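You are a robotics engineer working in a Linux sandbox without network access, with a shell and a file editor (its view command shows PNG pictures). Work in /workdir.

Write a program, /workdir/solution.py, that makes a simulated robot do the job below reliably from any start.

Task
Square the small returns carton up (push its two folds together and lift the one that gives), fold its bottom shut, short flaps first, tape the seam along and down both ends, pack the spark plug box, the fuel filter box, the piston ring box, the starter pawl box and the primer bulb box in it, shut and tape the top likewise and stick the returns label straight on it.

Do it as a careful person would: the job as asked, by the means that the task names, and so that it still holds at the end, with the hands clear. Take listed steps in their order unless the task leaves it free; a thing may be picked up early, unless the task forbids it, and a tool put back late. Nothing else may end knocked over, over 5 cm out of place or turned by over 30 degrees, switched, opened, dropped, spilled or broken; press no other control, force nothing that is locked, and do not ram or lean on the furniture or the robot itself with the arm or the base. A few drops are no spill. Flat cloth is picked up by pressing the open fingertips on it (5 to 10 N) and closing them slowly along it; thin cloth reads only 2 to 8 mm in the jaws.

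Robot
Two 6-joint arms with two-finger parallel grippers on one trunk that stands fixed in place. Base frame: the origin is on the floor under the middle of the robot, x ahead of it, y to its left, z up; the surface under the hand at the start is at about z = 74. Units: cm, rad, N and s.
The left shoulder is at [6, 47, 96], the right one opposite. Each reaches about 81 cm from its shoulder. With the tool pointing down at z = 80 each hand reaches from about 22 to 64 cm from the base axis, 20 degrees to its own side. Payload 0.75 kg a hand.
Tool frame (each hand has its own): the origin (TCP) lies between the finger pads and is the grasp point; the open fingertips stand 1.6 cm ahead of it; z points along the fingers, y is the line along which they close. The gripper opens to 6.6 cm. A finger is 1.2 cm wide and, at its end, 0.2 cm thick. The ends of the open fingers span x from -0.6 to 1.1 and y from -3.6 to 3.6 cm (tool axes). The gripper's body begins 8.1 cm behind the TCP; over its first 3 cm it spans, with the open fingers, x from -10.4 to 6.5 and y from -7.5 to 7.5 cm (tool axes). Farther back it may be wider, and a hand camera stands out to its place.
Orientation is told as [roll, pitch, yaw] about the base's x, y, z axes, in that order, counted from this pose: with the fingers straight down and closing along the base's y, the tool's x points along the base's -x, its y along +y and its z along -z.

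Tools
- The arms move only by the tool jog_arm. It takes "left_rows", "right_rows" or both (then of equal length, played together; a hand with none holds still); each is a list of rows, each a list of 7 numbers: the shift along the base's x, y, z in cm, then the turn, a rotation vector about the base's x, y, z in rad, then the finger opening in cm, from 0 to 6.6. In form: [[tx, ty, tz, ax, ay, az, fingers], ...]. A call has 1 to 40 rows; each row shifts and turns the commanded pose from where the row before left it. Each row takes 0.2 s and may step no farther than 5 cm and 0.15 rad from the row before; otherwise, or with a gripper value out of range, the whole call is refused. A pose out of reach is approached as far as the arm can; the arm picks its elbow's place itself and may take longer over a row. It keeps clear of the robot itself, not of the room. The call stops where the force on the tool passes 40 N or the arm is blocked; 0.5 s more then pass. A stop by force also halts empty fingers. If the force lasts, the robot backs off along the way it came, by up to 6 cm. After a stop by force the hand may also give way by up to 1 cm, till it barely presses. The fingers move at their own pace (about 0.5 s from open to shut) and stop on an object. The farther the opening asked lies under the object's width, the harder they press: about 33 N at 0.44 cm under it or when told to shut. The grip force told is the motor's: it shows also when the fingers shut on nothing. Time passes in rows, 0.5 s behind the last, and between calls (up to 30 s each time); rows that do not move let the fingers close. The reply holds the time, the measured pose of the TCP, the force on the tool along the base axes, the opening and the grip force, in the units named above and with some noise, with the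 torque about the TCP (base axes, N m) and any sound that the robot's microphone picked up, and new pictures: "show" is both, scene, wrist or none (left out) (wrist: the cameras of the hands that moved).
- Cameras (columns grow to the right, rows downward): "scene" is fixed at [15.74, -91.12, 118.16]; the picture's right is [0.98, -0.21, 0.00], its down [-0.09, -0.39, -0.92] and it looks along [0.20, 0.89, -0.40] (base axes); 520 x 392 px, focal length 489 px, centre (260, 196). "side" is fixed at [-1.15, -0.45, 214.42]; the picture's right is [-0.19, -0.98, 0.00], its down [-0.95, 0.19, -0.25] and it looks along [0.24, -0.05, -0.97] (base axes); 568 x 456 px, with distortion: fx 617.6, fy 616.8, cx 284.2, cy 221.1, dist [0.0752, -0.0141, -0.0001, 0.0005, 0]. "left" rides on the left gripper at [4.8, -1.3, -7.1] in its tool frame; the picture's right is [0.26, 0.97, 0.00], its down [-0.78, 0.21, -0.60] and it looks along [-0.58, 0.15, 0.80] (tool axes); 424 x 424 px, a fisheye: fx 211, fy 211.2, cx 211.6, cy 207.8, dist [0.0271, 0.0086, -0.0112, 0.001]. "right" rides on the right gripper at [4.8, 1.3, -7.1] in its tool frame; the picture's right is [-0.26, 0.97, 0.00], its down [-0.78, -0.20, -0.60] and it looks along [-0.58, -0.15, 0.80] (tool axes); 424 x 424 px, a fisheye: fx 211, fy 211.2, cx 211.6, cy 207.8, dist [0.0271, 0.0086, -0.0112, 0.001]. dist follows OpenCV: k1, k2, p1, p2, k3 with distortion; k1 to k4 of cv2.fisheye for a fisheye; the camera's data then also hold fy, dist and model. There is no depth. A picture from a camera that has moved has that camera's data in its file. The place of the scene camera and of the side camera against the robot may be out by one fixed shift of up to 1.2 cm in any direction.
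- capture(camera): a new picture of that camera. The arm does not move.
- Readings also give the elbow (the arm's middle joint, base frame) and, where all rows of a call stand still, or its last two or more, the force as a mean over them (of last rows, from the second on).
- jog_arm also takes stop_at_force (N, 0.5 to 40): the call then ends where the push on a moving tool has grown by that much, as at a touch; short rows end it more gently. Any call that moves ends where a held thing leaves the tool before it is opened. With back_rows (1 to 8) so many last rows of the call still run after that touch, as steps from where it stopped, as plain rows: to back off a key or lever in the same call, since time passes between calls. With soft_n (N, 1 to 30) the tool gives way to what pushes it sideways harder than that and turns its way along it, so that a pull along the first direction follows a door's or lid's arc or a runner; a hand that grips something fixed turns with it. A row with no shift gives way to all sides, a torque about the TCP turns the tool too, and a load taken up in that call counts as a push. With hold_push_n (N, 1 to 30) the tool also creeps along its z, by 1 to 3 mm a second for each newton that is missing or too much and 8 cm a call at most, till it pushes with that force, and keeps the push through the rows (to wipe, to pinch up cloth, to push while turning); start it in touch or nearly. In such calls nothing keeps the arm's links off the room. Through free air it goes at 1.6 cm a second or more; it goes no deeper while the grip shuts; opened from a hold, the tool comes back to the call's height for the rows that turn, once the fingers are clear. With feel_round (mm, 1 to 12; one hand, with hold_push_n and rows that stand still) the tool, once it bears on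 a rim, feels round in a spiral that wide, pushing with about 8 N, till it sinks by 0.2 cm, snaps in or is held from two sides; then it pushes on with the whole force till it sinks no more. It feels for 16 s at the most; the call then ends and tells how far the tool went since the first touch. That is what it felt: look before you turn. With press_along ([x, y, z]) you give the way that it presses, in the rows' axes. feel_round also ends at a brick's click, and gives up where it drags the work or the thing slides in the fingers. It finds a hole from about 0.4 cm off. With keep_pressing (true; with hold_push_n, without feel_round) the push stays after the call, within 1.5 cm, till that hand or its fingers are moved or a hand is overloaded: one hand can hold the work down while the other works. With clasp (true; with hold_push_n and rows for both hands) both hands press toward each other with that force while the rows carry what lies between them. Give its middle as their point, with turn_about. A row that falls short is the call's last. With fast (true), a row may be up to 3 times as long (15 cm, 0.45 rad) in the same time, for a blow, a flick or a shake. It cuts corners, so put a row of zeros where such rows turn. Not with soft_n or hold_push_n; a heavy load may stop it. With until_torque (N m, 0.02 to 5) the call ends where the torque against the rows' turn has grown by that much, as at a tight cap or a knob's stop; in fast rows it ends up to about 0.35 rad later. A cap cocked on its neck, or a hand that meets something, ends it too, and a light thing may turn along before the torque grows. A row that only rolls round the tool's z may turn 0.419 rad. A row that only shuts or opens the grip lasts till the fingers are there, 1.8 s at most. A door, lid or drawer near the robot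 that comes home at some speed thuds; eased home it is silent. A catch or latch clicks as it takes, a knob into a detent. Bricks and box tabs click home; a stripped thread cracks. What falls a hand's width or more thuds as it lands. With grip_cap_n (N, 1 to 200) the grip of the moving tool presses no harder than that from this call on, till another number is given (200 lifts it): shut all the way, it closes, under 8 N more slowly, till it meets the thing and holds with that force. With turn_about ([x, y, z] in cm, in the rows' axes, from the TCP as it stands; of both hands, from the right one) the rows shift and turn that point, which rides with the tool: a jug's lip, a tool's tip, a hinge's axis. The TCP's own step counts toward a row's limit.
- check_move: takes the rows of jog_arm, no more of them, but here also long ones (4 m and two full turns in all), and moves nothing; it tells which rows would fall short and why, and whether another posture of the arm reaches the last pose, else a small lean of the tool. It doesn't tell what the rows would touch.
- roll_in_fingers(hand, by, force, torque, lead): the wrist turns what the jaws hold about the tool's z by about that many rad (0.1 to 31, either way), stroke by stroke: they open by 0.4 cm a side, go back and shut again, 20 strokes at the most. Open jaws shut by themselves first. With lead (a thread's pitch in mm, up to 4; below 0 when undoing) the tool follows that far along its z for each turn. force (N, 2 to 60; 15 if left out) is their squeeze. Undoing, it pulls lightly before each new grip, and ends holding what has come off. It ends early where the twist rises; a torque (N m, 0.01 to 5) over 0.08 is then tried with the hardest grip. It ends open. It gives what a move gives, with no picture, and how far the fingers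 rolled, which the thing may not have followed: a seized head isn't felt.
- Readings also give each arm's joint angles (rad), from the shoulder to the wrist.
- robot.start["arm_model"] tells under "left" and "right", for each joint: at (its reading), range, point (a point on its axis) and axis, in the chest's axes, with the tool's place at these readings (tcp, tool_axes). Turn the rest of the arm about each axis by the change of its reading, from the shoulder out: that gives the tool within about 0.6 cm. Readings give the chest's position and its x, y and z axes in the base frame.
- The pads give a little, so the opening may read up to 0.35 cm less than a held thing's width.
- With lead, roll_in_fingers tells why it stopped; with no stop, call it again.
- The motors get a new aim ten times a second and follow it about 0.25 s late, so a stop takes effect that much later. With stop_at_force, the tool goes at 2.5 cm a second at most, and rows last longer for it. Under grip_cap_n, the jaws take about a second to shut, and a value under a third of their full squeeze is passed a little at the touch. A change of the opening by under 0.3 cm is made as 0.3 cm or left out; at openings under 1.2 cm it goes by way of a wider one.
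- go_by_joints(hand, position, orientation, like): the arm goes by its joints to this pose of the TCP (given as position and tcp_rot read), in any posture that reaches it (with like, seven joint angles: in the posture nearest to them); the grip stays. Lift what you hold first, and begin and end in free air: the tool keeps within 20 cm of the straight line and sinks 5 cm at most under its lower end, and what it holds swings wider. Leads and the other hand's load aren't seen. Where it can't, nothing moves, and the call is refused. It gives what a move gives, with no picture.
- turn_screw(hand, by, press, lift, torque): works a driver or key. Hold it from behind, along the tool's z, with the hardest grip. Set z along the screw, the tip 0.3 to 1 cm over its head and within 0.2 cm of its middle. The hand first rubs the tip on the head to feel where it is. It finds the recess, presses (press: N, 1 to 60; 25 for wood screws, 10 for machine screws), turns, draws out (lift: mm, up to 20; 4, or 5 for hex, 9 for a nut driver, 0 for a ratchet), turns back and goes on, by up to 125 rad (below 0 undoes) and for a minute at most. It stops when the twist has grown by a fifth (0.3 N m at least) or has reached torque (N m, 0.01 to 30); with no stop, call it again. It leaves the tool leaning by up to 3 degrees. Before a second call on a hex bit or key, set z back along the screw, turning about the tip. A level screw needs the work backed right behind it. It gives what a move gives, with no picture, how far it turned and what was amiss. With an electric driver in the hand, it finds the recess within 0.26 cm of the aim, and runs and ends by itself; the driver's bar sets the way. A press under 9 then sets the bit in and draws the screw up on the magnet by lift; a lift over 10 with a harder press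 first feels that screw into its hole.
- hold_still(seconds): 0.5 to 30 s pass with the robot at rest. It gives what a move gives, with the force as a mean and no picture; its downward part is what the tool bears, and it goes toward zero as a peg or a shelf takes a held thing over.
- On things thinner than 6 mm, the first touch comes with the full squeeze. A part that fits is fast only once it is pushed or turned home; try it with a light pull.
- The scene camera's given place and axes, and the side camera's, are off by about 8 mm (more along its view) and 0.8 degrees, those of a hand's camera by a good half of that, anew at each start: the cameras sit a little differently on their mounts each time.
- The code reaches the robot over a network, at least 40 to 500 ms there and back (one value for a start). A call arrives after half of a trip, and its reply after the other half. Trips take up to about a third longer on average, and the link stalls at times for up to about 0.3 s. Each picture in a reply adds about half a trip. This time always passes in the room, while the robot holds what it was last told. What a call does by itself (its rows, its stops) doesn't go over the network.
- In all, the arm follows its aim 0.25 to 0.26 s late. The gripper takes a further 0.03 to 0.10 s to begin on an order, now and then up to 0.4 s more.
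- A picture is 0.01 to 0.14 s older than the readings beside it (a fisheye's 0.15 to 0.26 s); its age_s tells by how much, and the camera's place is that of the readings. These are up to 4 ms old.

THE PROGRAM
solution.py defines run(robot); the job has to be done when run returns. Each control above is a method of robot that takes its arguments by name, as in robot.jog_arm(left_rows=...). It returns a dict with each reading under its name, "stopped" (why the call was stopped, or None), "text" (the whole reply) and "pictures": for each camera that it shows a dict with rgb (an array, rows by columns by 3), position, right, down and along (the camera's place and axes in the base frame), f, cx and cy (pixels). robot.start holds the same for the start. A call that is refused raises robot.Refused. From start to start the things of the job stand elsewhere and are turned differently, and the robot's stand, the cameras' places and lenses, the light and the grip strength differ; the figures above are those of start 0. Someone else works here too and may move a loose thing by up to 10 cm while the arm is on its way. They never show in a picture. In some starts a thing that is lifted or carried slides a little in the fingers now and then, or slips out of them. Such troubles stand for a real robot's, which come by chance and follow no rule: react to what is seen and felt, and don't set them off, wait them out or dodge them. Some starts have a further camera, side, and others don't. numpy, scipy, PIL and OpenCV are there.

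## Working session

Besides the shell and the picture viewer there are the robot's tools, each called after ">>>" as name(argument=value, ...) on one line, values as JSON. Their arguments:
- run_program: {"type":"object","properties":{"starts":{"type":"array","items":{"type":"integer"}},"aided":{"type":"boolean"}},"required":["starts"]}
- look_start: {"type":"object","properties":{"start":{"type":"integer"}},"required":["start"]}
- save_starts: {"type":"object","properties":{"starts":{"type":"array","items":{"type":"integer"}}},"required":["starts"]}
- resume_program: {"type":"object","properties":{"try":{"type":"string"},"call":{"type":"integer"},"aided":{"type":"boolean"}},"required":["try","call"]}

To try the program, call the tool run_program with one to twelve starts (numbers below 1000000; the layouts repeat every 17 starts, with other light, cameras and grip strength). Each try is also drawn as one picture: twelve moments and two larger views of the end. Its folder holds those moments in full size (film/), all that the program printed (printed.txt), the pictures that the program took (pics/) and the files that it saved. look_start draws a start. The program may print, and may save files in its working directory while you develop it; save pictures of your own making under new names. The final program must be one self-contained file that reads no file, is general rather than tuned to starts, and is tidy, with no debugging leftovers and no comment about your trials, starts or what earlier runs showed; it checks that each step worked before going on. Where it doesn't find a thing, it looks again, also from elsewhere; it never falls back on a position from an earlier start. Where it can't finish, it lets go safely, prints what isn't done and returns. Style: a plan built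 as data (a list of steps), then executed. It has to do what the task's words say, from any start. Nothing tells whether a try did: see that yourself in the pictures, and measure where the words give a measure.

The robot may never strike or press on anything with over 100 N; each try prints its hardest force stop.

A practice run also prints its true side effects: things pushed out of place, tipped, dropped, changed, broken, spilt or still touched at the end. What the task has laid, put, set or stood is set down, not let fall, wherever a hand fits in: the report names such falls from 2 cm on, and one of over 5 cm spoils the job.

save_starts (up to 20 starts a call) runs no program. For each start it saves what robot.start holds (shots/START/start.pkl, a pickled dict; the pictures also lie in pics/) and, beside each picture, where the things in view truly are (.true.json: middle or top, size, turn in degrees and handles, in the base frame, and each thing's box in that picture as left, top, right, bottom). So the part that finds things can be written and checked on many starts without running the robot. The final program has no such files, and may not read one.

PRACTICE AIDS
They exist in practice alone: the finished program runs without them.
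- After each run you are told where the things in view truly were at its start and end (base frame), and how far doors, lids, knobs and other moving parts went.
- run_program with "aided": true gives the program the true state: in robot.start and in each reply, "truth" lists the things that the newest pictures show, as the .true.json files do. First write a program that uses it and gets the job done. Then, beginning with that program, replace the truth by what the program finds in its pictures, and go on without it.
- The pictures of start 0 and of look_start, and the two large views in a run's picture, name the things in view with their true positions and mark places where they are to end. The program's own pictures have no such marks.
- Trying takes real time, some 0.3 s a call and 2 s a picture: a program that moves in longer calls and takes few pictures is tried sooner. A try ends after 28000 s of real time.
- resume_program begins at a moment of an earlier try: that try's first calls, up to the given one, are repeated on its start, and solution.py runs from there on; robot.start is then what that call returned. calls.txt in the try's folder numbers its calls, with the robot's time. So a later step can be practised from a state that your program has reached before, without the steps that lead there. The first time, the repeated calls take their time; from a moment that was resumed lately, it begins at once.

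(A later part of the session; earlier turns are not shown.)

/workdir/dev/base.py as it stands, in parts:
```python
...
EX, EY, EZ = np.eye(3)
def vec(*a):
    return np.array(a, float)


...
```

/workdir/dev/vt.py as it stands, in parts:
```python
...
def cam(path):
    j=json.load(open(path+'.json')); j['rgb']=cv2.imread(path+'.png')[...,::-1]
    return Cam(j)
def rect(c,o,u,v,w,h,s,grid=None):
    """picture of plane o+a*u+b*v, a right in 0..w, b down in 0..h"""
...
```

```bash
cd /workdir && ls -la . dev runs && cat dev/base.py dev/motion0.py dev/util.py
```

```text
.:
total 80
drwxr-xr-x  8 agent agent  4096 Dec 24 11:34 .
drwxr-xr-x 22 root  root   4096 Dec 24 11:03 ..
drwxr-xr-x  2 agent agent  4096 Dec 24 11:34 dev
-rwxr-xr-x  1 agent agent   103 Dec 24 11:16 mk.sh
-rw-r--r--  1 agent agent  1245 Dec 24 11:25 mont.py
drwxr-xr-x  2 agent agent  4096 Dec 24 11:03 pics
drwxr-xr-x  9 agent agent  4096 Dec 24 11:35 runs
drwxr-xr-x 19 agent agent  4096 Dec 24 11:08 shots
-rw-r--r--  1 agent agent 14608 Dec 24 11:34 solution.py
drwxr-xr-x  3 agent agent  4096 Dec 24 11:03 start0
-rw-r--r--  1 agent agent   773 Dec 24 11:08 t1.py
-rw-r--r--  1 agent agent   489 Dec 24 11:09 t2.py
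-rw-r--r--  1 agent agent   472 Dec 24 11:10 t3.py
-rw-r--r--  1 agent agent   417 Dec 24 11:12 t4.py
-rw-r--r--  1 agent agent   559 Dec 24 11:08 tools_sheet.py
drwxr-xr-x  2 agent agent  4096 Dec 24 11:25 view

dev:
total 52
drwxr-xr-x 2 agent agent 4096 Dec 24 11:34 .
drwxr-xr-x 8 agent agent 4096 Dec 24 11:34 ..
-rw-r--r-- 1 agent agent 3177 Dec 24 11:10 base.py
-rw-r--r-- 1 agent agent 1926 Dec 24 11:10 e1.py
-rw-r--r-- 1 agent agent 1583 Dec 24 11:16 e2.py
-rw-r--r-- 1 agent agent 1531 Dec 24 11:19 e3.py
-rw-r--r-- 1 agent agent 2081 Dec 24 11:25 e4.py
-rw-r--r-- 1 agent agent  799 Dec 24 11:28 e5.py
-rw-r--r-- 1 agent agent 1143 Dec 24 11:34 e6.py
-rw-r--r-- 1 agent agent 7782 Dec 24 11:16 motion0.py
-rw-r--r-- 1 agent agent 2506 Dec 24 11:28 util.py
-rw-r--r-- 1 agent agent  739 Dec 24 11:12 vt.py

runs:
total 36
drwxr-xr-x 9 agent agent 4096 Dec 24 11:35 .
drwxr-xr-x 8 agent agent 4096 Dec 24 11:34 ..
drwxr-xr-x 4 agent agent 4096 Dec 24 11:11 002_start0
drwxr-xr-x 4 agent agent 4096 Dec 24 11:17 003_start3
drwxr-xr-x 4 agent agent 4096 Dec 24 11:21 004_start0
drwxr-xr-x 4 agent agent 4096 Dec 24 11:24 005_start0
drwxr-xr-x 4 agent agent 4096 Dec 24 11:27 006_start0
drwxr-xr-x 4 agent agent 4096 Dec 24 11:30 007_start0
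drwxr-xr-x 4 agent agent 4096 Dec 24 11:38 008_start0
import math
import numpy as np
import cv2
from scipy.spatial.transform import Rotation as Rot

TABLE = 74.0
R0 = np.diag([-1.0, 1.0, -1.0])
EX, EY, EZ = np.eye(3)


def vec(*a):
    return np.array(a, float)


def unit(v):
    v = np.asarray(v, float)
    return v / np.linalg.norm(v)


def rot(axis, deg):
    return Rot.from_rotvec(unit(axis) * math.radians(deg)).as_matrix()


def rotvec(R):
    return Rot.from_matrix(R).as_rotvec()


def frame(z, y=None, x=None):
    """Tool axes with the fingers along z, closing as nearly as possible along y (or with x given)."""
    z = unit(z)
    if y is None:
        y = np.cross(z, x)
    y = unit(np.asarray(y, float) - z * np.dot(y, z))
    return np.column_stack([np.cross(y, z), y, z])


class Cam:
    def __init__(self, pic):
        self.rgb = pic.get('rgb')
        self.p = np.array(pic['position'], float)
        R = np.column_stack([pic['right'], pic['down'], pic['along']]).astype(float)
        u, _, vt = np.linalg.svd(R)
        self.R = u @ vt
        self.f = vec(pic['f'], pic.get('fy', pic['f']))
        self.c = vec(pic['cx'], pic['cy'])
        self.model = pic.get('model', 'pinhole')
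        self.dist = np.array(pic.get('dist', [0] * 5), float)

    def project(self, P):
        P = np.asarray(P, float)
        q = (P - self.p) @ self.R
        x, y, z = q[..., 0], q[..., 1], q[..., 2]
        k = self.dist
        if self.model == 'fisheye':
            r = np.hypot(x, y) + 1e-9
            t = np.arctan2(r, z)
            t2 = t * t
            s = t * (1 + t2 * (k[0] + t2 * (k[1] + t2 * (k[2] + t2 * k[3])))) / r
            s = np.where(t < 1.4, s, 1e3)
            u, v = x * s, y * s
        else:
            z = np.maximum(z, 1e-3)
            x, y = x / z, y / z
            r2 = np.minimum(x * x + y * y, 2.0)
            s = 1 + r2 * (k[0] + r2 * (k[1] + r2 * k[4]))
            u = x * s + 2 * k[2] * x * y + k[3] * (r2 + 2 * x * x)
            v = y * s + k[2] * (r2 + 2 * y * y) + 2 * k[3] * x * y
        return np.stack([u, v], -1) * self.f + self.c

    def rays(self, px):
        m = (np.asarray(px, float) - self.c) / self.f
        k = self.dist
        if self.model == 'fisheye':
            d = np.linalg.norm(m, axis=-1) + 1e-9
            t = d.copy()
            for _ in range(8):
                t2 = t * t
                t = d / (1 + t2 * (k[0] + t2 * (k[1] + t2 * (k[2] + t2 * k[3]))))
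            q = np.concatenate([m * (np.sin(t) / d)[..., None], np.cos(t)[..., None]], -1)
        else:
            n = m.copy()
            for _ in range(8):
                x, y = n[..., 0], n[..., 1]
                r2 = x * x + y * y
                s = 1 + r2 * (k[0] + r2 * (k[1] + r2 * k[4]))
                dx = 2 * k[2] * x * y + k[3] * (r2 + 2 * x * x)
                dy = k[2] * (r2 + 2 * y * y) + 2 * k[3] * x * y
                n = (m - np.stack([dx, dy], -1)) / s[..., None]
            q = np.concatenate([n, np.ones(n.shape[:-1] + (1,))], -1)
            q /= np.linalg.norm(q, axis=-1, keepdims=True)
        return q @ self.R.T

    def on_plane(self, px, z):
        d = self.rays(px)
        return self.p + d * ((z - self.p[2]) / d[..., 2])[..., None]

HANDS = ('left', 'right')
SIDE = {'left': -1, 'right': 1}
UPPER, BEND, FORE, TOOL = math.hypot(30, 6), math.atan2(6, 30), 30.0, 20.0
LOW = vec(-3.05, -1.81, 0.04, -3.05, -1.83, -3.05)
HIGH = vec(3.05, 1.22, 3.10, 3.05, 2.19, 3.05)


def rz(a):
    c, s = math.cos(a), math.sin(a)
    return np.array([[c, -s, 0], [s, c, 0], [0, 0, 1.0]])


def ry(a):
    c, s = math.cos(a), math.sin(a)
    return np.array([[c, 0, s], [0, 1.0, 0], [-s, 0, c]])


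def shoulder(hand):
    return vec(6, -47 * SIDE[hand], 96)


def fk(hand, q, links=False):
    s = SIDE[hand]
    A = rz(s * q[0])
    elbow = shoulder(hand) + UPPER * (A @ ry(q[1] + BEND))[:, 2]
    B = A @ ry(q[1] + q[2])
    wrist = elbow + FORE * B[:, 2]
    R = B @ rz(s * q[3]) @ ry(q[4]) @ rz(s * q[5])
    if links:
        return elbow, wrist
    return wrist + TOOL * R[:, 2], R


def ik(hand, p, R, near=None):
    """Joint angles for a tool pose and the margin to the nearest limit (below zero: out of reach)."""
    s = SIDE[hand]
    w = np.asarray(p, float) - TOOL * R[:, 2] - shoulder(hand)
    d = np.linalg.norm(w)
    spare = (UPPER + FORE - 0.3 - d) / 10
    d = min(d, UPPER + FORE - 1e-6)
    az = math.atan2(w[1], w[0])
    lean = math.atan2(math.hypot(w[0], w[1]), w[2])
    a = math.acos((UPPER ** 2 + d * d - FORE ** 2) / (2 * UPPER * d))
    b = math.acos((FORE ** 2 + d * d - UPPER ** 2) / (2 * FORE * d))
    q2 = lean - a - BEND
    q4 = lean + b - q2
    M = (rz(az) @ ry(q2 + q4)).T @ R
    pitch = math.acos(np.clip(M[2, 2], -1, 1))
    roll, spin = math.atan2(M[1, 2], M[0, 2]), math.atan2(M[2, 1], -M[2, 0])
    wrap = lambda t: (t + math.pi) % (2 * math.pi) - math.pi
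    options = [vec(s * az, q2, q4, s * roll, pitch, s * spin),
               vec(s * az, q2, q4, wrap(s * roll + math.pi), -pitch, wrap(s * spin + math.pi))]
    q = options[0] if near is None else min(options, key=lambda o: np.abs(o - near).sum())
    return q, min(spare, (q - LOW).min(), (HIGH - q).min())


def pose_of(reply, hand):
    return (np.array(reply[hand + '_position'], float),
            Rot.from_euler('xyz', reply[hand + '_tcp_rot']).as_matrix() @ R0)


def joints_of(reply, hand):
    return np.delete(np.array(reply[hand + '_joint angles'], float), 2)


def between(a, b, t):
    return a[0] + (b[0] - a[0]) * t, Rot.from_rotvec(rotvec(b[1] @ a[1].T) * t).as_matrix() @ a[1]


class Bot:
    def __init__(self, robot, cmd=None):
        self.robot = robot
        self.last = robot.start
        self.cmd = {h: pose_of(robot.start, h) for h in HANDS}
        self.grip = {h: min(6.6, max(0, robot.start[h + '_opening'])) for h in HANDS}
        self.calls = 0
        self.truth = {}

    def pose(self, hand):
        return pose_of(self.last, hand)

    def play(self, tracks, settle=0, show='none', quiet=False, **kw):
        """tracks: hand -> list of (p, R, grip), one per row."""
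        n = max(map(len, tracks.values())) + settle
        tracks = {h: t + [t[-1]] * (n - len(t)) for h, t in tracks.items()}
        for i in range(0, n, 40):
            args = {}
            for h, t in tracks.items():
                rows, (p0, Ra) = [], self.cmd[h]
                for p, R, g in t[i:i + 40]:
                    rows.append([round(float(x), 5) for x in (*(p - p0), *rotvec(R @ Ra.T), g)])
                    p0, Ra = p, R
                args[h + '_rows'] = rows
                self.cmd[h], self.grip[h] = (np.array(p0, float), Ra), g
            self.last = self.robot.jog_arm(show=show if i + 40 >= n else 'none', **args, **kw)
            self.calls += 1
            self.note(self.last)
            if not quiet or self.last['stopped']:
                self.report(tracks)
            if self.last['stopped']:
                for h in tracks:
                    self.cmd[h] = self.pose(h)
                break
        return self.last

    def report(self, hands):
        for h in hands:
            (p, R), (q, S) = self.cmd[h], self.pose(h)
            print('#%d t%.0f' % (self.calls, self.last['time']), h[0], np.round(p, 1), 'e', np.round(q - p, 1), 're', np.round(np.degrees(rotvec(S @ R.T))).astype(int),
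                  'F', self.last[h + '_contact_force'], 'o', self.last[h + '_opening'], self.last[h + '_gripper_force'], self.last['stopped'] or '')
        extra = [l for l in self.last['text'].split('\n') if not l.startswith(('time', 'left_', 'right_', 'chest', 'left joints', 'right joints', 'truth'))]
        if extra:
            print('   ', ' | '.join(extra)[:300])

    def note(self, r):
        for t in r.get('truth') or []:
            self.truth[t['name'].replace('small returns ', '')] = t

    def move(self, step=3.0, turn=0.12, **kw):
        """hand=(p, R, grip) or a list of such waypoints; straight lines between them."""
        goals = {h: kw.pop(h) for h in HANDS if h in kw}
        goals = {h: g if isinstance(g, list) else [g] for h, g in goals.items()}
        m = max(map(len, goals.values()))
        tracks = {h: [] for h in goals}
        at = {h: (*self.cmd[h], self.grip[h]) for h in goals}
        for k in range(m):
            to = {}
            for h, g in goals.items():
                w = g[min(k, len(g) - 1)]
                to[h] = tuple(at[h][i] if i >= len(w) or w[i] is None else (np.array(w[i], float) if i < 2 else w[i]) for i in range(3))
            n = max(max(1, math.ceil(np.linalg.norm(to[h][0] - at[h][0]) / step - 1e-6),
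                        math.ceil(np.linalg.norm(rotvec(to[h][1] @ at[h][1].T)) / turn - 1e-6)) for h in goals)
            for h in goals:
                tracks[h] += [(*between(at[h], to[h], (i + 1) / n), to[h][2]) for i in range(n)]
            at = to
        for h, t in tracks.items():
            q = joints_of(self.last, h)
            for p, R, _ in t:
                q2, margin = ik(h, p, R, q)
                if margin < 0 or np.abs(q2 - q).max() > 0.7:
                    print('WARN', h, np.round(p, 1), 'margin %.2f' % margin, np.round(q, 2), np.round(q2, 2))
                    break
                q = q2
        return self.play(tracks, **kw)

    def swing(self, **kw):
        """Free move along a straight line in joint space."""
        goals = {h: kw.pop(h) for h in HANDS if h in kw}
        ends = {}
        for h, g in goals.items():
            q0 = ik(h, *self.cmd[h], joints_of(self.last, h))[0]
            q1, margin = ik(h, g[0], g[1], g[3] if len(g) > 3 else None)
            if margin < 0:
                print('WARN swing', h, margin, np.round(q1, 2))
            ends[h] = q0, q1, g[2]
        n = 1
        while True:
            tracks = {h: [(*fk(h, a + (b - a) * i / n), g) for i in range(n + 1)] for h, (a, b, g) in ends.items()}
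            worst = max(max(np.linalg.norm(u[0] - v[0]) / 4, np.linalg.norm(rotvec(u[1] @ v[1].T)) / 0.13)
                        for t in tracks.values() for u, v in zip(t, t[1:]))
            worst = max(worst, max(np.abs(b - a).max() / n / 0.2 for a, b, _ in ends.values()))
            if worst <= 1:
                break
            n = max(n + 1, int(n * worst))
        return self.play({h: t[1:] for h, t in tracks.items()}, **kw)

    def look(self, *cams):
        for c in cams:
            r = self.robot.capture(camera=c)
            self.calls += 1
            self.note(r)
        return r

    def state(self, *cams):
        self.truth = {}
        self.look(*(cams or ('side',)))
        s = []
        for n, t in sorted(self.truth.items()):
            if 'now' in t:
                w = n.split()
                s.append('%s=%d' % (''.join(x[0] for x in w[1:]), t['now']))
            elif n in ('carton', 'red tape gun', 'carton inside'):
                s.append('%s %s yaw %s tilt %s' % (n, t.get('centre', t.get('top')), t['yaw'], t.get('tilt')))
        print('   STATE', '; '.join(s))

def look_at(hand, cam, target, down):
    """Tool pose that puts the hand's camera at cam, looking at target."""
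    s = SIDE[hand]
    c = vec(4.8, 1.3 * s, -7.1)
    along = unit(vec(-0.58, -0.15 * s, 0.80)); right = vec(-0.26 * s, 0.97, 0)
    right = unit(right - along * (right @ along))
    A = unit(np.array(target, float) - cam); D = unit(np.array(down, float) - A * (A @ down))
    R = np.column_stack([np.cross(D, A), D, A]) @ np.column_stack([right, np.cross(along, right), along]).T
    return np.array(cam, float) - R @ c, R

def sind(a): return math.sin(math.radians(a))
def cosd(a): return math.cos(math.radians(a))
def hdir(a): return vec(cosd(a), sind(a), 0)

from scipy.optimize import least_squares
def true_gun(t, prior):
    """centre and axes of the gun from its truth entry"""
    c = np.array(t['centre'], float); h = np.array(t['handles'][0], float)
    def res(x):
        G = Rot.from_rotvec(x).as_matrix() @ prior
        yaw = (math.degrees(math.atan2(G[1, 0], G[0, 0])) - t['yaw'] + 180) % 360 - 180
        return [*((c + G @ vec(-9.34, -1.70, 0) - h) / 0.05), (math.degrees(math.acos(np.clip(G[2, 2], -1, 1))) - t['tilt']) / 0.3,
                yaw / 0.3 * math.hypot(G[0, 0], G[1, 0]), *(x / 0.5)]
    x = least_squares(res, vec(0.01, 0.01, 0.01)).x
    return c, Rot.from_rotvec(x).as_matrix() @ prior
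ROLLER = vec(14.2, -5.1, 0)
def gun_axes(travel, lean):
    u = -EZ * cosd(lean) - travel * sind(lean)
    v = -travel * cosd(lean) + EZ * sind(lean)
    return np.column_stack([u, v, np.cross(u, v)])

class GunRig:
    def __init__(self, b, R=None):
        self.b = b; self.R = R0.T @ rot(EY, 60) if R is None else R
    def gun(self, at, travel, lean):
        Rt = gun_axes(travel, lean) @ self.R.T
        return at - Rt @ self.p, Rt
    def measure(self, *cams):
        b = self.b; b.truth = {}
        b.look(*(cams or ('scene',)))
        for c in ('side', 'scene', 'left'):
            if 'red tape gun' not in b.truth: b.look(c)
        q, S = b.pose('right')
        c, Gt = true_gun(b.truth['red tape gun'], S @ self.R)
        self.R, self.p = S.T @ Gt, S.T @ (c + Gt @ ROLLER - q)
        self.at, self.G = c + Gt @ ROLLER, Gt
        t = b.truth.get('carton inside', {})
        print('   roller', self.at.round(1), 'w', Gt[:, 2].round(2), 'in tool', self.p.round(1), 'rot', Rot.from_matrix(R0 @ self.R).as_euler('xyz', degrees=True).round(0), 'carton', t.get('top'), t.get('yaw'),
              [n for n in b.truth if 'tape' in n and 'gun' not in n])
```

```bash
cd /workdir && cat dev/e2.py dev/e6.py dev/vt.py mont.py && ls runs/008_start0/pics | head -80 && cat runs/008_start0/printed.txt | head -60
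```

```text
def run(robot):
    b = Bot(robot); b.note(robot.start)
    T = b.truth
    a = unit(vec(*T['carton back wall']['axis'][:2], 0)); a = a if a[0] > 0 else -a
    n = np.cross(EZ, a)   # to the left
    piv = np.array(T['carton back wall']['pivot'], float); piv[2] = 74.5
    hinge = piv + 15 * n; lf = piv + 37 * n
    print(piv, hinge, lf, a)
    def tool(h, tilt):
        s = SIDE[h]
        z = -EZ * math.cos(math.radians(tilt)) + s * n * math.sin(math.radians(tilt))
        return frame(z, x=-s * n - 0.001 * EZ)
    tip = lambda p, R: p - 1.6 * R[:, 2]
    RL, RR = tool('left', 25), tool('right', 25)
    b.swing(left=(tip(lf + 2 * n + 8 * EZ, RL), RL, 6.6), right=(tip(piv - 2 * n + 8 * EZ, RR), RR, 6.6))
    b.move(left=(tip(lf + 1.7 * n + 2 * EZ, RL),), right=(tip(piv - 1.7 * n + 2 * EZ, RR),), settle=2, show='both')
    b.move(left=(tip(lf + 1.7 * n + 0.0 * EZ, RL),), right=(tip(piv - 1.7 * n + 0.0 * EZ, RR),), step=0.5, settle=2, show='both')
    b.move(left=(tip(lf + 0.6 * n + 0.0 * EZ, RL),), right=(tip(piv - 0.0 * n + 0.0 * EZ, RR),), step=0.3, settle=2)
    b.state('side', 'scene')
    for th, r in [(5, 14.6), (10, 14.5), (20, 14.3), (40, 14), (60, 13.5), (90, 13), (110, 13)]:
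        p = hinge - n * r * math.cos(math.radians(th)) + EZ * r * math.sin(math.radians(th))
        RR = tool('right', 25 + th * 0.5)
        b.move(right=(tip(p, RR), RR), step=1.0, settle=1)
        b.state('scene')
    b.move(right=(b.cmd['right'][0] - 16 * n + 3 * EZ,), step=1.5, settle=5)
    b.state('scene')
    robot.hold_still(seconds=10)
    b.state('scene', 'side')

def run(robot):
    b = Bot(robot); b.note(robot.start)
    cam = look_at('right', vec(36, -16, 101), vec(36, 14, 101), EZ)
    for yaw, g in [(0, 6.6), (-90, 6.6), (-90, 0)]:
        b.swing(left=(vec(36, 14, 94), rot(EZ, yaw) @ R0, g), right=(*cam, 6.6), settle=3)
        b.look('right')
    b.swing(left=(vec(36, 11, 101), frame(-EY, y=EX), 6.6), settle=3); b.look('right')
    b.swing(left=(vec(36, 25, 101), R0, 6.6), right=(vec(36, -25, 101), R0, 6.6))
    rng = np.random.default_rng(1)
    for k in range(14):
        goal = {}
        for h in HANDS:
            s = SIDE[h]
            while True:
                c = vec(rng.uniform(22, 50), -s * rng.uniform(12, 34), rng.uniform(92, 112))
                p, R = look_at(h, c, vec(rng.uniform(30, 42), -s * rng.uniform(0, 10), 74), hdir(rng.uniform(0, 360)) + 0.01 * EZ)
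                q, m = ik(h, p, R)
                if m > 0.15 and p[2] > 86 and abs(q[4]) > 0.3 and -s * p[1] > 11 and abs(q[3]) < 1.8 and abs(q[5]) < 2.2: break
            goal[h] = (p, R, 6.6)
        b.swing(**goal, settle=3, show='wrist')
        print('Q', [list(joints_of(b.last, h)) for h in HANDS])
import sys,json; sys.path.insert(0,'/workdir/dev')
from base import *
def cam(path):
    j=json.load(open(path+'.json')); j['rgb']=cv2.imread(path+'.png')[...,::-1]
    return Cam(j)
def rect(c,o,u,v,w,h,s,grid=None):
    """picture of plane o+a*u+b*v, a right in 0..w, b down in 0..h"""
    a,b=np.meshgrid(np.arange(int(w*s))/s,np.arange(int(h*s))/s)
    P=np.asarray(o,float)+a[...,None]*np.asarray(u,float)+b[...,None]*np.asarray(v,float)
    px=c.project(P).astype(np.float32)
    im=cv2.remap(np.ascontiguousarray(c.rgb[...,::-1]),px[...,0],px[...,1],cv2.INTER_CUBIC)
    if grid:
        for i in range(0,int(w)+1,grid):
            for j in range(0,int(h)+1,grid): cv2.circle(im,(int(i*s),int(j*s)),1,(255,255,0),-1)
    return im
import sys,cv2,numpy as np,glob,os
# usage: mont.py run scale cols item...   item = name[:x0,y0,x1,y1]; name like 006_scene or glob; -> view/a.png
run,sc,cols=sys.argv[1],float(sys.argv[2]),int(sys.argv[3])
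d=glob.glob(f'/workdir/runs/{int(run):03d}_*')[0]
ims=[]
for it in sys.argv[4:]:
    crop=None;sl=None
    if ':' in it: it,c=it.split(':'); crop=list(map(int,c.split(',')))
    if '@' in it: it,sl=it.split('@')
    fs=sorted(glob.glob(it+'.png' if it.startswith('/') else f'{d}/{it}.png' if '/' in it else f'{d}/pics/{it}.png'))
    if sl: fs=eval('fs['+sl.replace('~',':')+']'); fs=[fs] if isinstance(fs,str) else fs
    if not fs: print('missing',it)
    for f in fs:
        im=cv2.imread(f)
        if crop: im=im[crop[1]:crop[3],crop[0]:crop[2]]
        im=cv2.resize(im,None,fx=sc,fy=sc,interpolation=cv2.INTER_CUBIC if sc>1 else cv2.INTER_AREA)
        cv2.putText(im,f.split('/')[-1][:-4],(3,14),0,0.5,(0,255,255),1)
        ims.append(im)
H=max(i.shape[0] for i in ims);W=max(i.shape[1] for i in ims)
rows=(len(ims)+cols-1)//cols
M=np.zeros((H*rows,W*min(cols,len(ims)),3),np.uint8)
for k,i in enumerate(ims): M[k//cols*H:k//cols*H+i.shape[0],k%cols*W:k%cols*W+i.shape[1]]=i
cv2.imwrite('/workdir/view/a.png',M); print(M.shape)
000_left.json
000_left.png
000_right.json
000_right.png
000_scene.json
000_scene.png
000_side.json
000_side.png
003_right.json
003_right.png
005_right.json
005_right.png
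008_right.json
008_right.png
010_right.json
010_right.png
013_left.json
013_left.png
013_right.json
013_right.png
014_left.json
014_left.png
014_right.json
014_right.png
016_left.json
016_left.png
016_right.json
016_right.png
018_left.json
018_left.png
018_right.json
018_right.png
021_left.json
021_left.png
021_right.json
021_right.png
022_left.json
022_left.png
022_right.json
022_right.png
024_left.json
024_left.png
024_right.json
024_right.png
026_left.json
026_left.png
026_right.json
026_right.png
027_left.json
027_left.png
027_right.json
027_right.png
029_left.json
029_left.png
029_right.json
029_right.png
030_left.json
030_left.png
030_right.json
030_right.png
032_left.json
032_left.png
032_right.json
032_right.png
033_left.json
033_left.png
033_right.json
033_right.png
035_left.json
035_left.png
035_right.json
035_right.png
#1 t6 l [36. 14. 94.] e [0.1 0.2 0.5] re [0 0 0] F [0.1, -0.4, 1.8] o 6.6 0.1 
#1 t6 r [ 36.1  -7.3 100.7] e [-0.  -0.1 -0.8] re [-1  2  1] F [3.9, 3.9, -0.5] o 6.6 0.0 
#3 t9 l [36. 14. 94.] e [-0.2  0.1  0.2] re [0 1 0] F [-2.0, 2.2, -0.9] o 6.6 0.1 
#3 t9 r [ 36.1  -7.3 100.7] e [-0.  -0.2 -0.8] re [-1  2  1] F [4.0, 2.6, -0.8] o 6.6 0.1 
#5 t11 l [36. 14. 94.] e [-0.2  0.1  0.2] re [0 1 0] F [-2.1, 2.2, -0.1] o 0.0 25.9 
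#5 t11 r [ 36.1  -7.3 100.7] e [-0.  -0.2 -0.8] re [-1  2  1] F [3.6, 2.7, -0.8] o 6.6 0.1 
#7 t16 l [ 36.  11. 101.] e [-0.1 -0.1 -0.9] re [ 1  2 -1] F [3.3, -2.1, -2.6] o 6.58 0.1 
#9 t22 l [ 36.  25. 101.] e [-0.2  0.1 -1. ] re [1 1 0] F [0.7, 0.2, -3.0] o 6.58 0.0 
#9 t22 r [ 36. -25. 101.] e [-0.2 -0.1 -0.7] re [0 1 0] F [0.0, 1.1, -2.7] o 6.6 0.0 
#10 t24 l [28.8 14.7 99. ] e [-0.2  0.1  0.2] re [0 0 1] F [-3.1, 3.0, -1.4] o 6.58 0.0 
#10 t24 r [ 37.  -12.2  96.2] e [-0.2 -0.3  0.3] re [ 0  0 -1] F [-4.2, -2.4, 0.1] o 6.6 0.1 
Q [[np.float64(0.703), np.float64(0.23), np.float64(1.599), np.float64(0.517), np.float64(1.529), np.float64(0.178)], [np.float64(0.555), np.float64(0.44), np.float64(1.449), np.float64(0.728), np.float64(1.45), np.float64(0.559)]]
#11 t27 l [25.  19.3 93.9] e [-0.1  0.1 -0.3] re [1 2 1] F [4.5, -2.9, -0.2] o 6.58 0.1 
#11 t27 r [ 38.  -14.5 100.8] e [ 0.  -0.  -0.6] re [-1  1  0] F [4.0, 2.0, -0.4] o 6.6 0.0 
Q [[np.float64(0.873), np.float64(0.059), np.float64(1.936), np.float64(0.173), np.float64(1.239), np.float64(-0.367)], [np.float64(0.45), np.float64(0.136), np.float64(1.899), np.float64(1.122), np.float64(1.016), np.float64(1.199)]]
#12 t36 l [28.7 24.8 99.3] e [-0.1 -0.1 -0. ] re [0 2 0] F [2.2, -2.5, 1.0] o 6.58 0.0 
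#12 t36 r [ 30.6 -12.6 101.1] e [ 0.  -0.3 -0.2] re [-2  1 -1] F [0.0, -3.9, -1.4] o 6.6 0.0 
Q [[np.float64(0.796), np.float64(-0.194), np.float64(2.019), np.float64(-0.033), np.float64(1.18), np.float64(-0.695)], [np.float64(1.339), np.float64(0.105), np.float64(1.902), np.float64(-1.044), np.float64(1.203), np.float64(-1.333)]]
#13 t40 l [ 30.9  21.2 101.5] e [ 0.1 -0.   0. ] re [2 2 1] F [2.7, -3.3, 0.6] o 6.58 0.0 
#13 t40 r [ 42.5 -26.7  98.5] e [-0.2 -0.1  0.4] re [0 2 0] F [-7.3, -3.2, -2.0] o 6.6 0.1 
Q [[np.float64(1.124), np.float64(-0.368), np.float64(2.47), np.float64(-1.454), np.float64(0.613), np.float64(-0.932)], [np.float64(0.412), np.float64(0.565), np.float64(1.079), np.float64(0.22), np.float64(2.004), np.float64(-1.173)]]
#14 t49 l [ 43.6  21.4 101.3] e [-0.2  0.   0. ] re [1 0 1] F [-4.2, -0.5, 0.1] o 6.58 0.0 
#14 t49 r [ 45.  -13.3  91.3] e [-0.1 -0.2  0.6] re [-1 -1  0] F [1.4, 0.5, 1.0] o 6.6 0.1 
#15 t50 l [ 43.6  21.4 101.3] e [-0.1  0.   0.1] re [1 0 1] F [-4.7, 0.9, 0.0] o 6.58 0.1 
#15 t50 r [ 45.  -13.3  91.3] e [-0.1 -0.2  0.5] re [-1  0  0] F [0.8, -0.1, 0.8] o 6.6 0.0 
Q [[np.float64(0.18), np.float64(0.431), np.float64(1.571), np.float64(1.171), np.float64(1.599), np.float64(0.997)], [np.float64(0.339), np.float64(0.67), np.float64(1.51), np.float64(1.276), np.float64(1.377), np.float64(1.433)]]
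#16 t56 l [37.8 24.9 99.9] e [-0.   0.1 -0.3] re [1 2 0] F [4.1, -1.2, -1.5] o 6.58 0.0 
#16 t56 r [ 39.5 -17.   87.6] e [-0.2 -0.3  0.3] re [ 0  2 -1] F [-5.3, -2.8, -0.1] o 6.6 0.0 
Q [[np.float64(0.237), np.float64(-0.168), np.float64(2.375), np.float64(1.518), np.float64(0.775), np.float64(1.515)], [np.float64(0.478), np.float64(0.745), np.float64(1.241), np.float64(0.593), np.float64(1.698), np.float64(-0.785)]]
#17 t61 l [36.7 23.  91.9] e [-0.3 -0.1  0.4] re [1 0 1] F [-3.8, -0.8, 0.7] o 6.58 0.1 
#17 t61 r [ 46.7 -15.3  91.6] e [-0.3 -0.1 -1.1] re [-2  2  0] F [5.3, 1.6, -3.1] o 6.6 0.1 
Q [[np.float64(0.173), np.float64(0.431), np.float64(1.963), np.float64(1.187), np.float64(1.48), np.float64(-0.168)], [np.float64(0.297), np.float64(0.583), np.float64(1.768), np.float64(1.525), np.float64(1.168), np.float64(1.059)]]
#18 t65 l [30.6 16.  90.2] e [-0.2  0.2 -0.4] re [0 2 1] F [3.4, -1.2, -1.2] o 6.58 0.1 
#18 t65 r [ 37.9 -21.8  95.9] e [-0.1 -0.1 -0.8] re [ 0  3 -1] F [-0.5, -0.4, -2.2] o 6.6 0.0 
Q [[np.float64(0.625), np.float64(0.192), np.float64(2.016), np.float64(0.723), np.float64(0.944), np.float64(-0.253)], [np.float64(0.283), np.float64(0.581), np.float64(1.499), np.float64(0.901), np.float64(1.819), np.float64(-0.056)]]
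#19 t71 l [ 47.3  15.7 101. ] e [0.  0.  0.1] re [0 2 1] F [-6.0, 6.7, -3.1] o 6.58 0.1 
#19 t71 r [ 43.3 -23.8  97.1] e [-0.2 -0.3  0.3] re [ 0  2 -1] F [-5.3, -3.7, -1.6] o 6.6 0.0 
Q [[np.float64(0.726), np.float64(0.7), np.float64(0.686), np.float64(-0.216), np.float64(1.838), np.float64(-1.906)], [np.float64(0.499), np.float64(0.59), np.float64(1.051), np.float64(0.129), np.float64(1.915), np.float64(-1.33)]]
#20 t75 l [27.4 27.7 97. ] e [0.1 0.  0.2] re [1 1 0] F [1.0, -4.2, -0.4] o 6.58 0.0 
#20 t75 r [ 25.9 -12.7  98.1] e [ 0.1 -0.2 -0.3] re [0 1 0] F [4.2, 3.6, -0.4] o 6.6 0.0 
Q [[np.float64(1.192), np.float64(-0.48), np.float64(2.602), np.float64(-1.141), np.float64(0.789), np.float64(-0.525)], [np.float64(0.749), np.float64(0.023), np.float64(1.962), np.float64(0.714), np.float64(1.052), np.float64(0.356)]]
#21 t82 l [29.4 17.5 89.2] e [-0.3  0.2  0.5] re [0 0 1] F [-2.2, 0.3, 0.7] o 6.58 0.1 
#21 t82 r [ 27.1 -12.3  88.9] e [-0.1 -0.2  0.7] re [1 0 0] F [0.3, 0.2, -0.1] o 6.6 0.2 
Q [[np.float64(0.421), np.float64(0.229), np.float64(2.351), np.float64(1.517), np.float64(1.054), np.float64(-0.578)], [np.float64(0.764), np.float64(0.136), np.float64(2.136), np.float64(0.904), np.float64(0.719), np.float64(0.023)]]
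#22 t84 l [31.7 12.1 98.6] e [-0.1  0.3  0.4] re [0 0 1] F [-3.9, 3.9, -0.9] o 6.58 0.1 
#22 t84 r [ 33.9 -20.4  89.7] e [-0.3 -0.3  0.3] re [0 1 0] F [-4.9, -0.6, -0.4] o 6.6 0.1 
Q [[np.float64(0.693), np.float64(0.288), np.float64(1.52), np.float64(0.539), np.float64(1.445), np.float64(0.49)], [np.float64(0.391), np.float64(0.428), np.float64(1.782), np.float64(0.771), np.float64(1.442), np.float64(-0.791)]]
#23 t87 l [30.9 16.6 94.4] e [-0.1  0.  -0.5] re [1 1 0] F [4.3, -3.2, -0.9] o 6.58 0.1 
#23 t87 r [ 29.4 -16.4  92.1] e [ 0.  -0.2 -0.4] re [0 2 0] F [3.6, 3.7, -1.2] o 6.6 0.0 
Q [[np.float64(0.555), np.float64(0.143), np.float64(1.972), np.float64(0.792), np.float64(1.103), np.float64(-0.07)], [np.float64(0.777), np.float64(0.131), np.float64(1.925), np.float64(0.318), np.float64(1.023), np.float64(-0.152)]]
#24 t90 l [39.5 19.7 86.2] e [-0.5  0.1  0.4] re [0 1 1] F [-5.7, 1.4, 0.5] o 6.58 0.0 
#24 t90 r [ 38.  -20.9  90.1] e [-0.2 -0.1  0.4] re [ 0  1 -1] F [-4.8, -1.9, 0.6] o 6.6 0.0 
Q [[np.float64(0.417), np.float64(0.627), np.float64(1.487), np.float64(0.618), np.float64(1.487), np.float64(-0.667)], [np.float64(0.316), np.float64(0.78), np.float64(1.388), np.float64(0.915), np.float64(1.908), np.float64(-0.391)]]
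```

```bash
cd /workdir && python mont.py 8 1.8 2 003_right 005_right 008_right 010_right
```

```text
(1526, 1526, 3)
```

View /workdir/view/a.png

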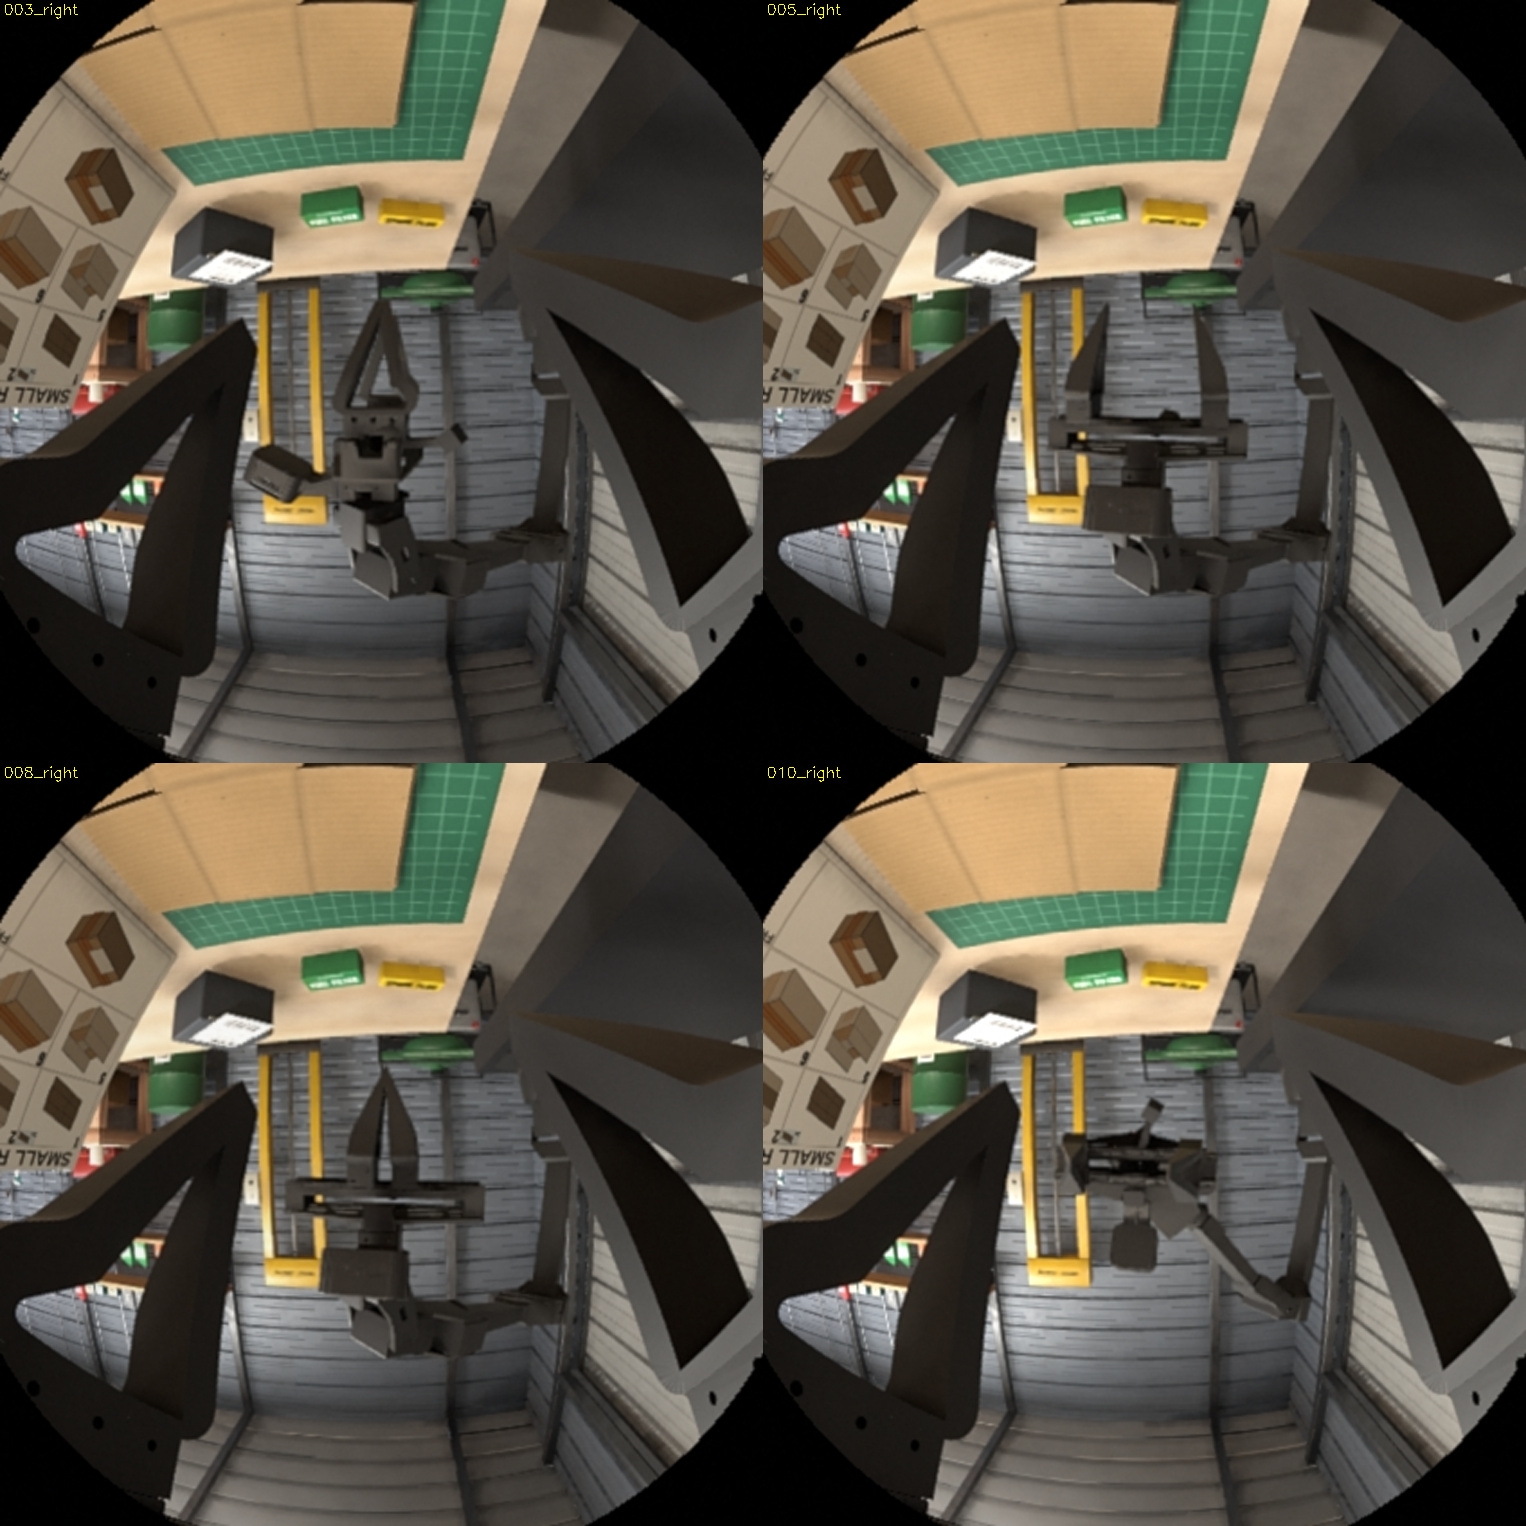

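View /workdir/start0/pics/000_scene.png

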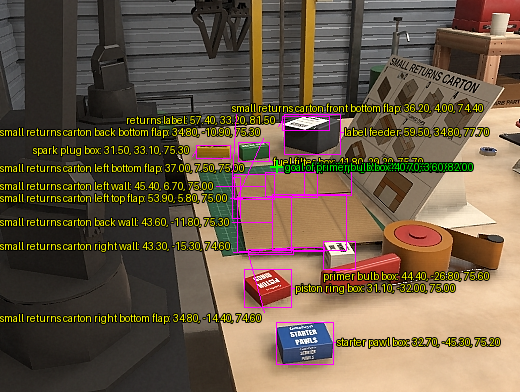

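View /workdir/start0/pics/000_side.png

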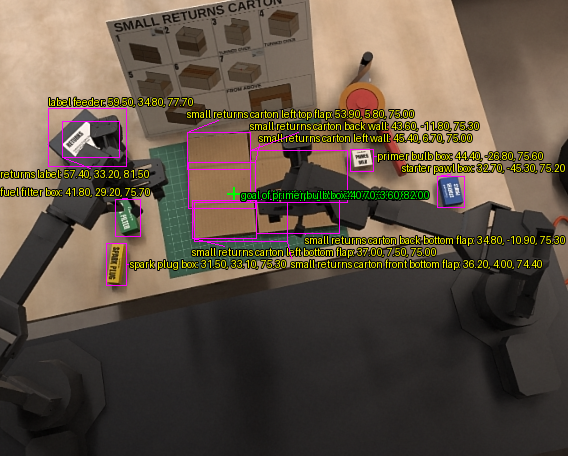

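```bash
cd /workdir && cat > t5.py <<'E'
import sys; sys.path.insert(0,'dev')
from vt import *
ims=[]
for n,y in (('003',10.4),('005',14),('008',14)):
    c=cam(f'runs/008_start0/pics/{n}_right')
    # plane y=const, x from 22..50, z from 118 down to 90
    im=rect(c,vec(22,y if n!='003' else 13,118),EX,-EZ,28,28,22)
    im=cv2.convertScaleAbs(im,alpha=1.8)
    for i in range(0,29,2):
        for j in range(0,29,2): cv2.circle(im,(i*22,j*22),2,(0,255,255) if (i==14 or j==24) else (255,255,0),-1)
    ims.append(im)
cv2.imwrite('view/a.png',np.hstack(ims))
E
python t5.py
```

```text
(no output)
```

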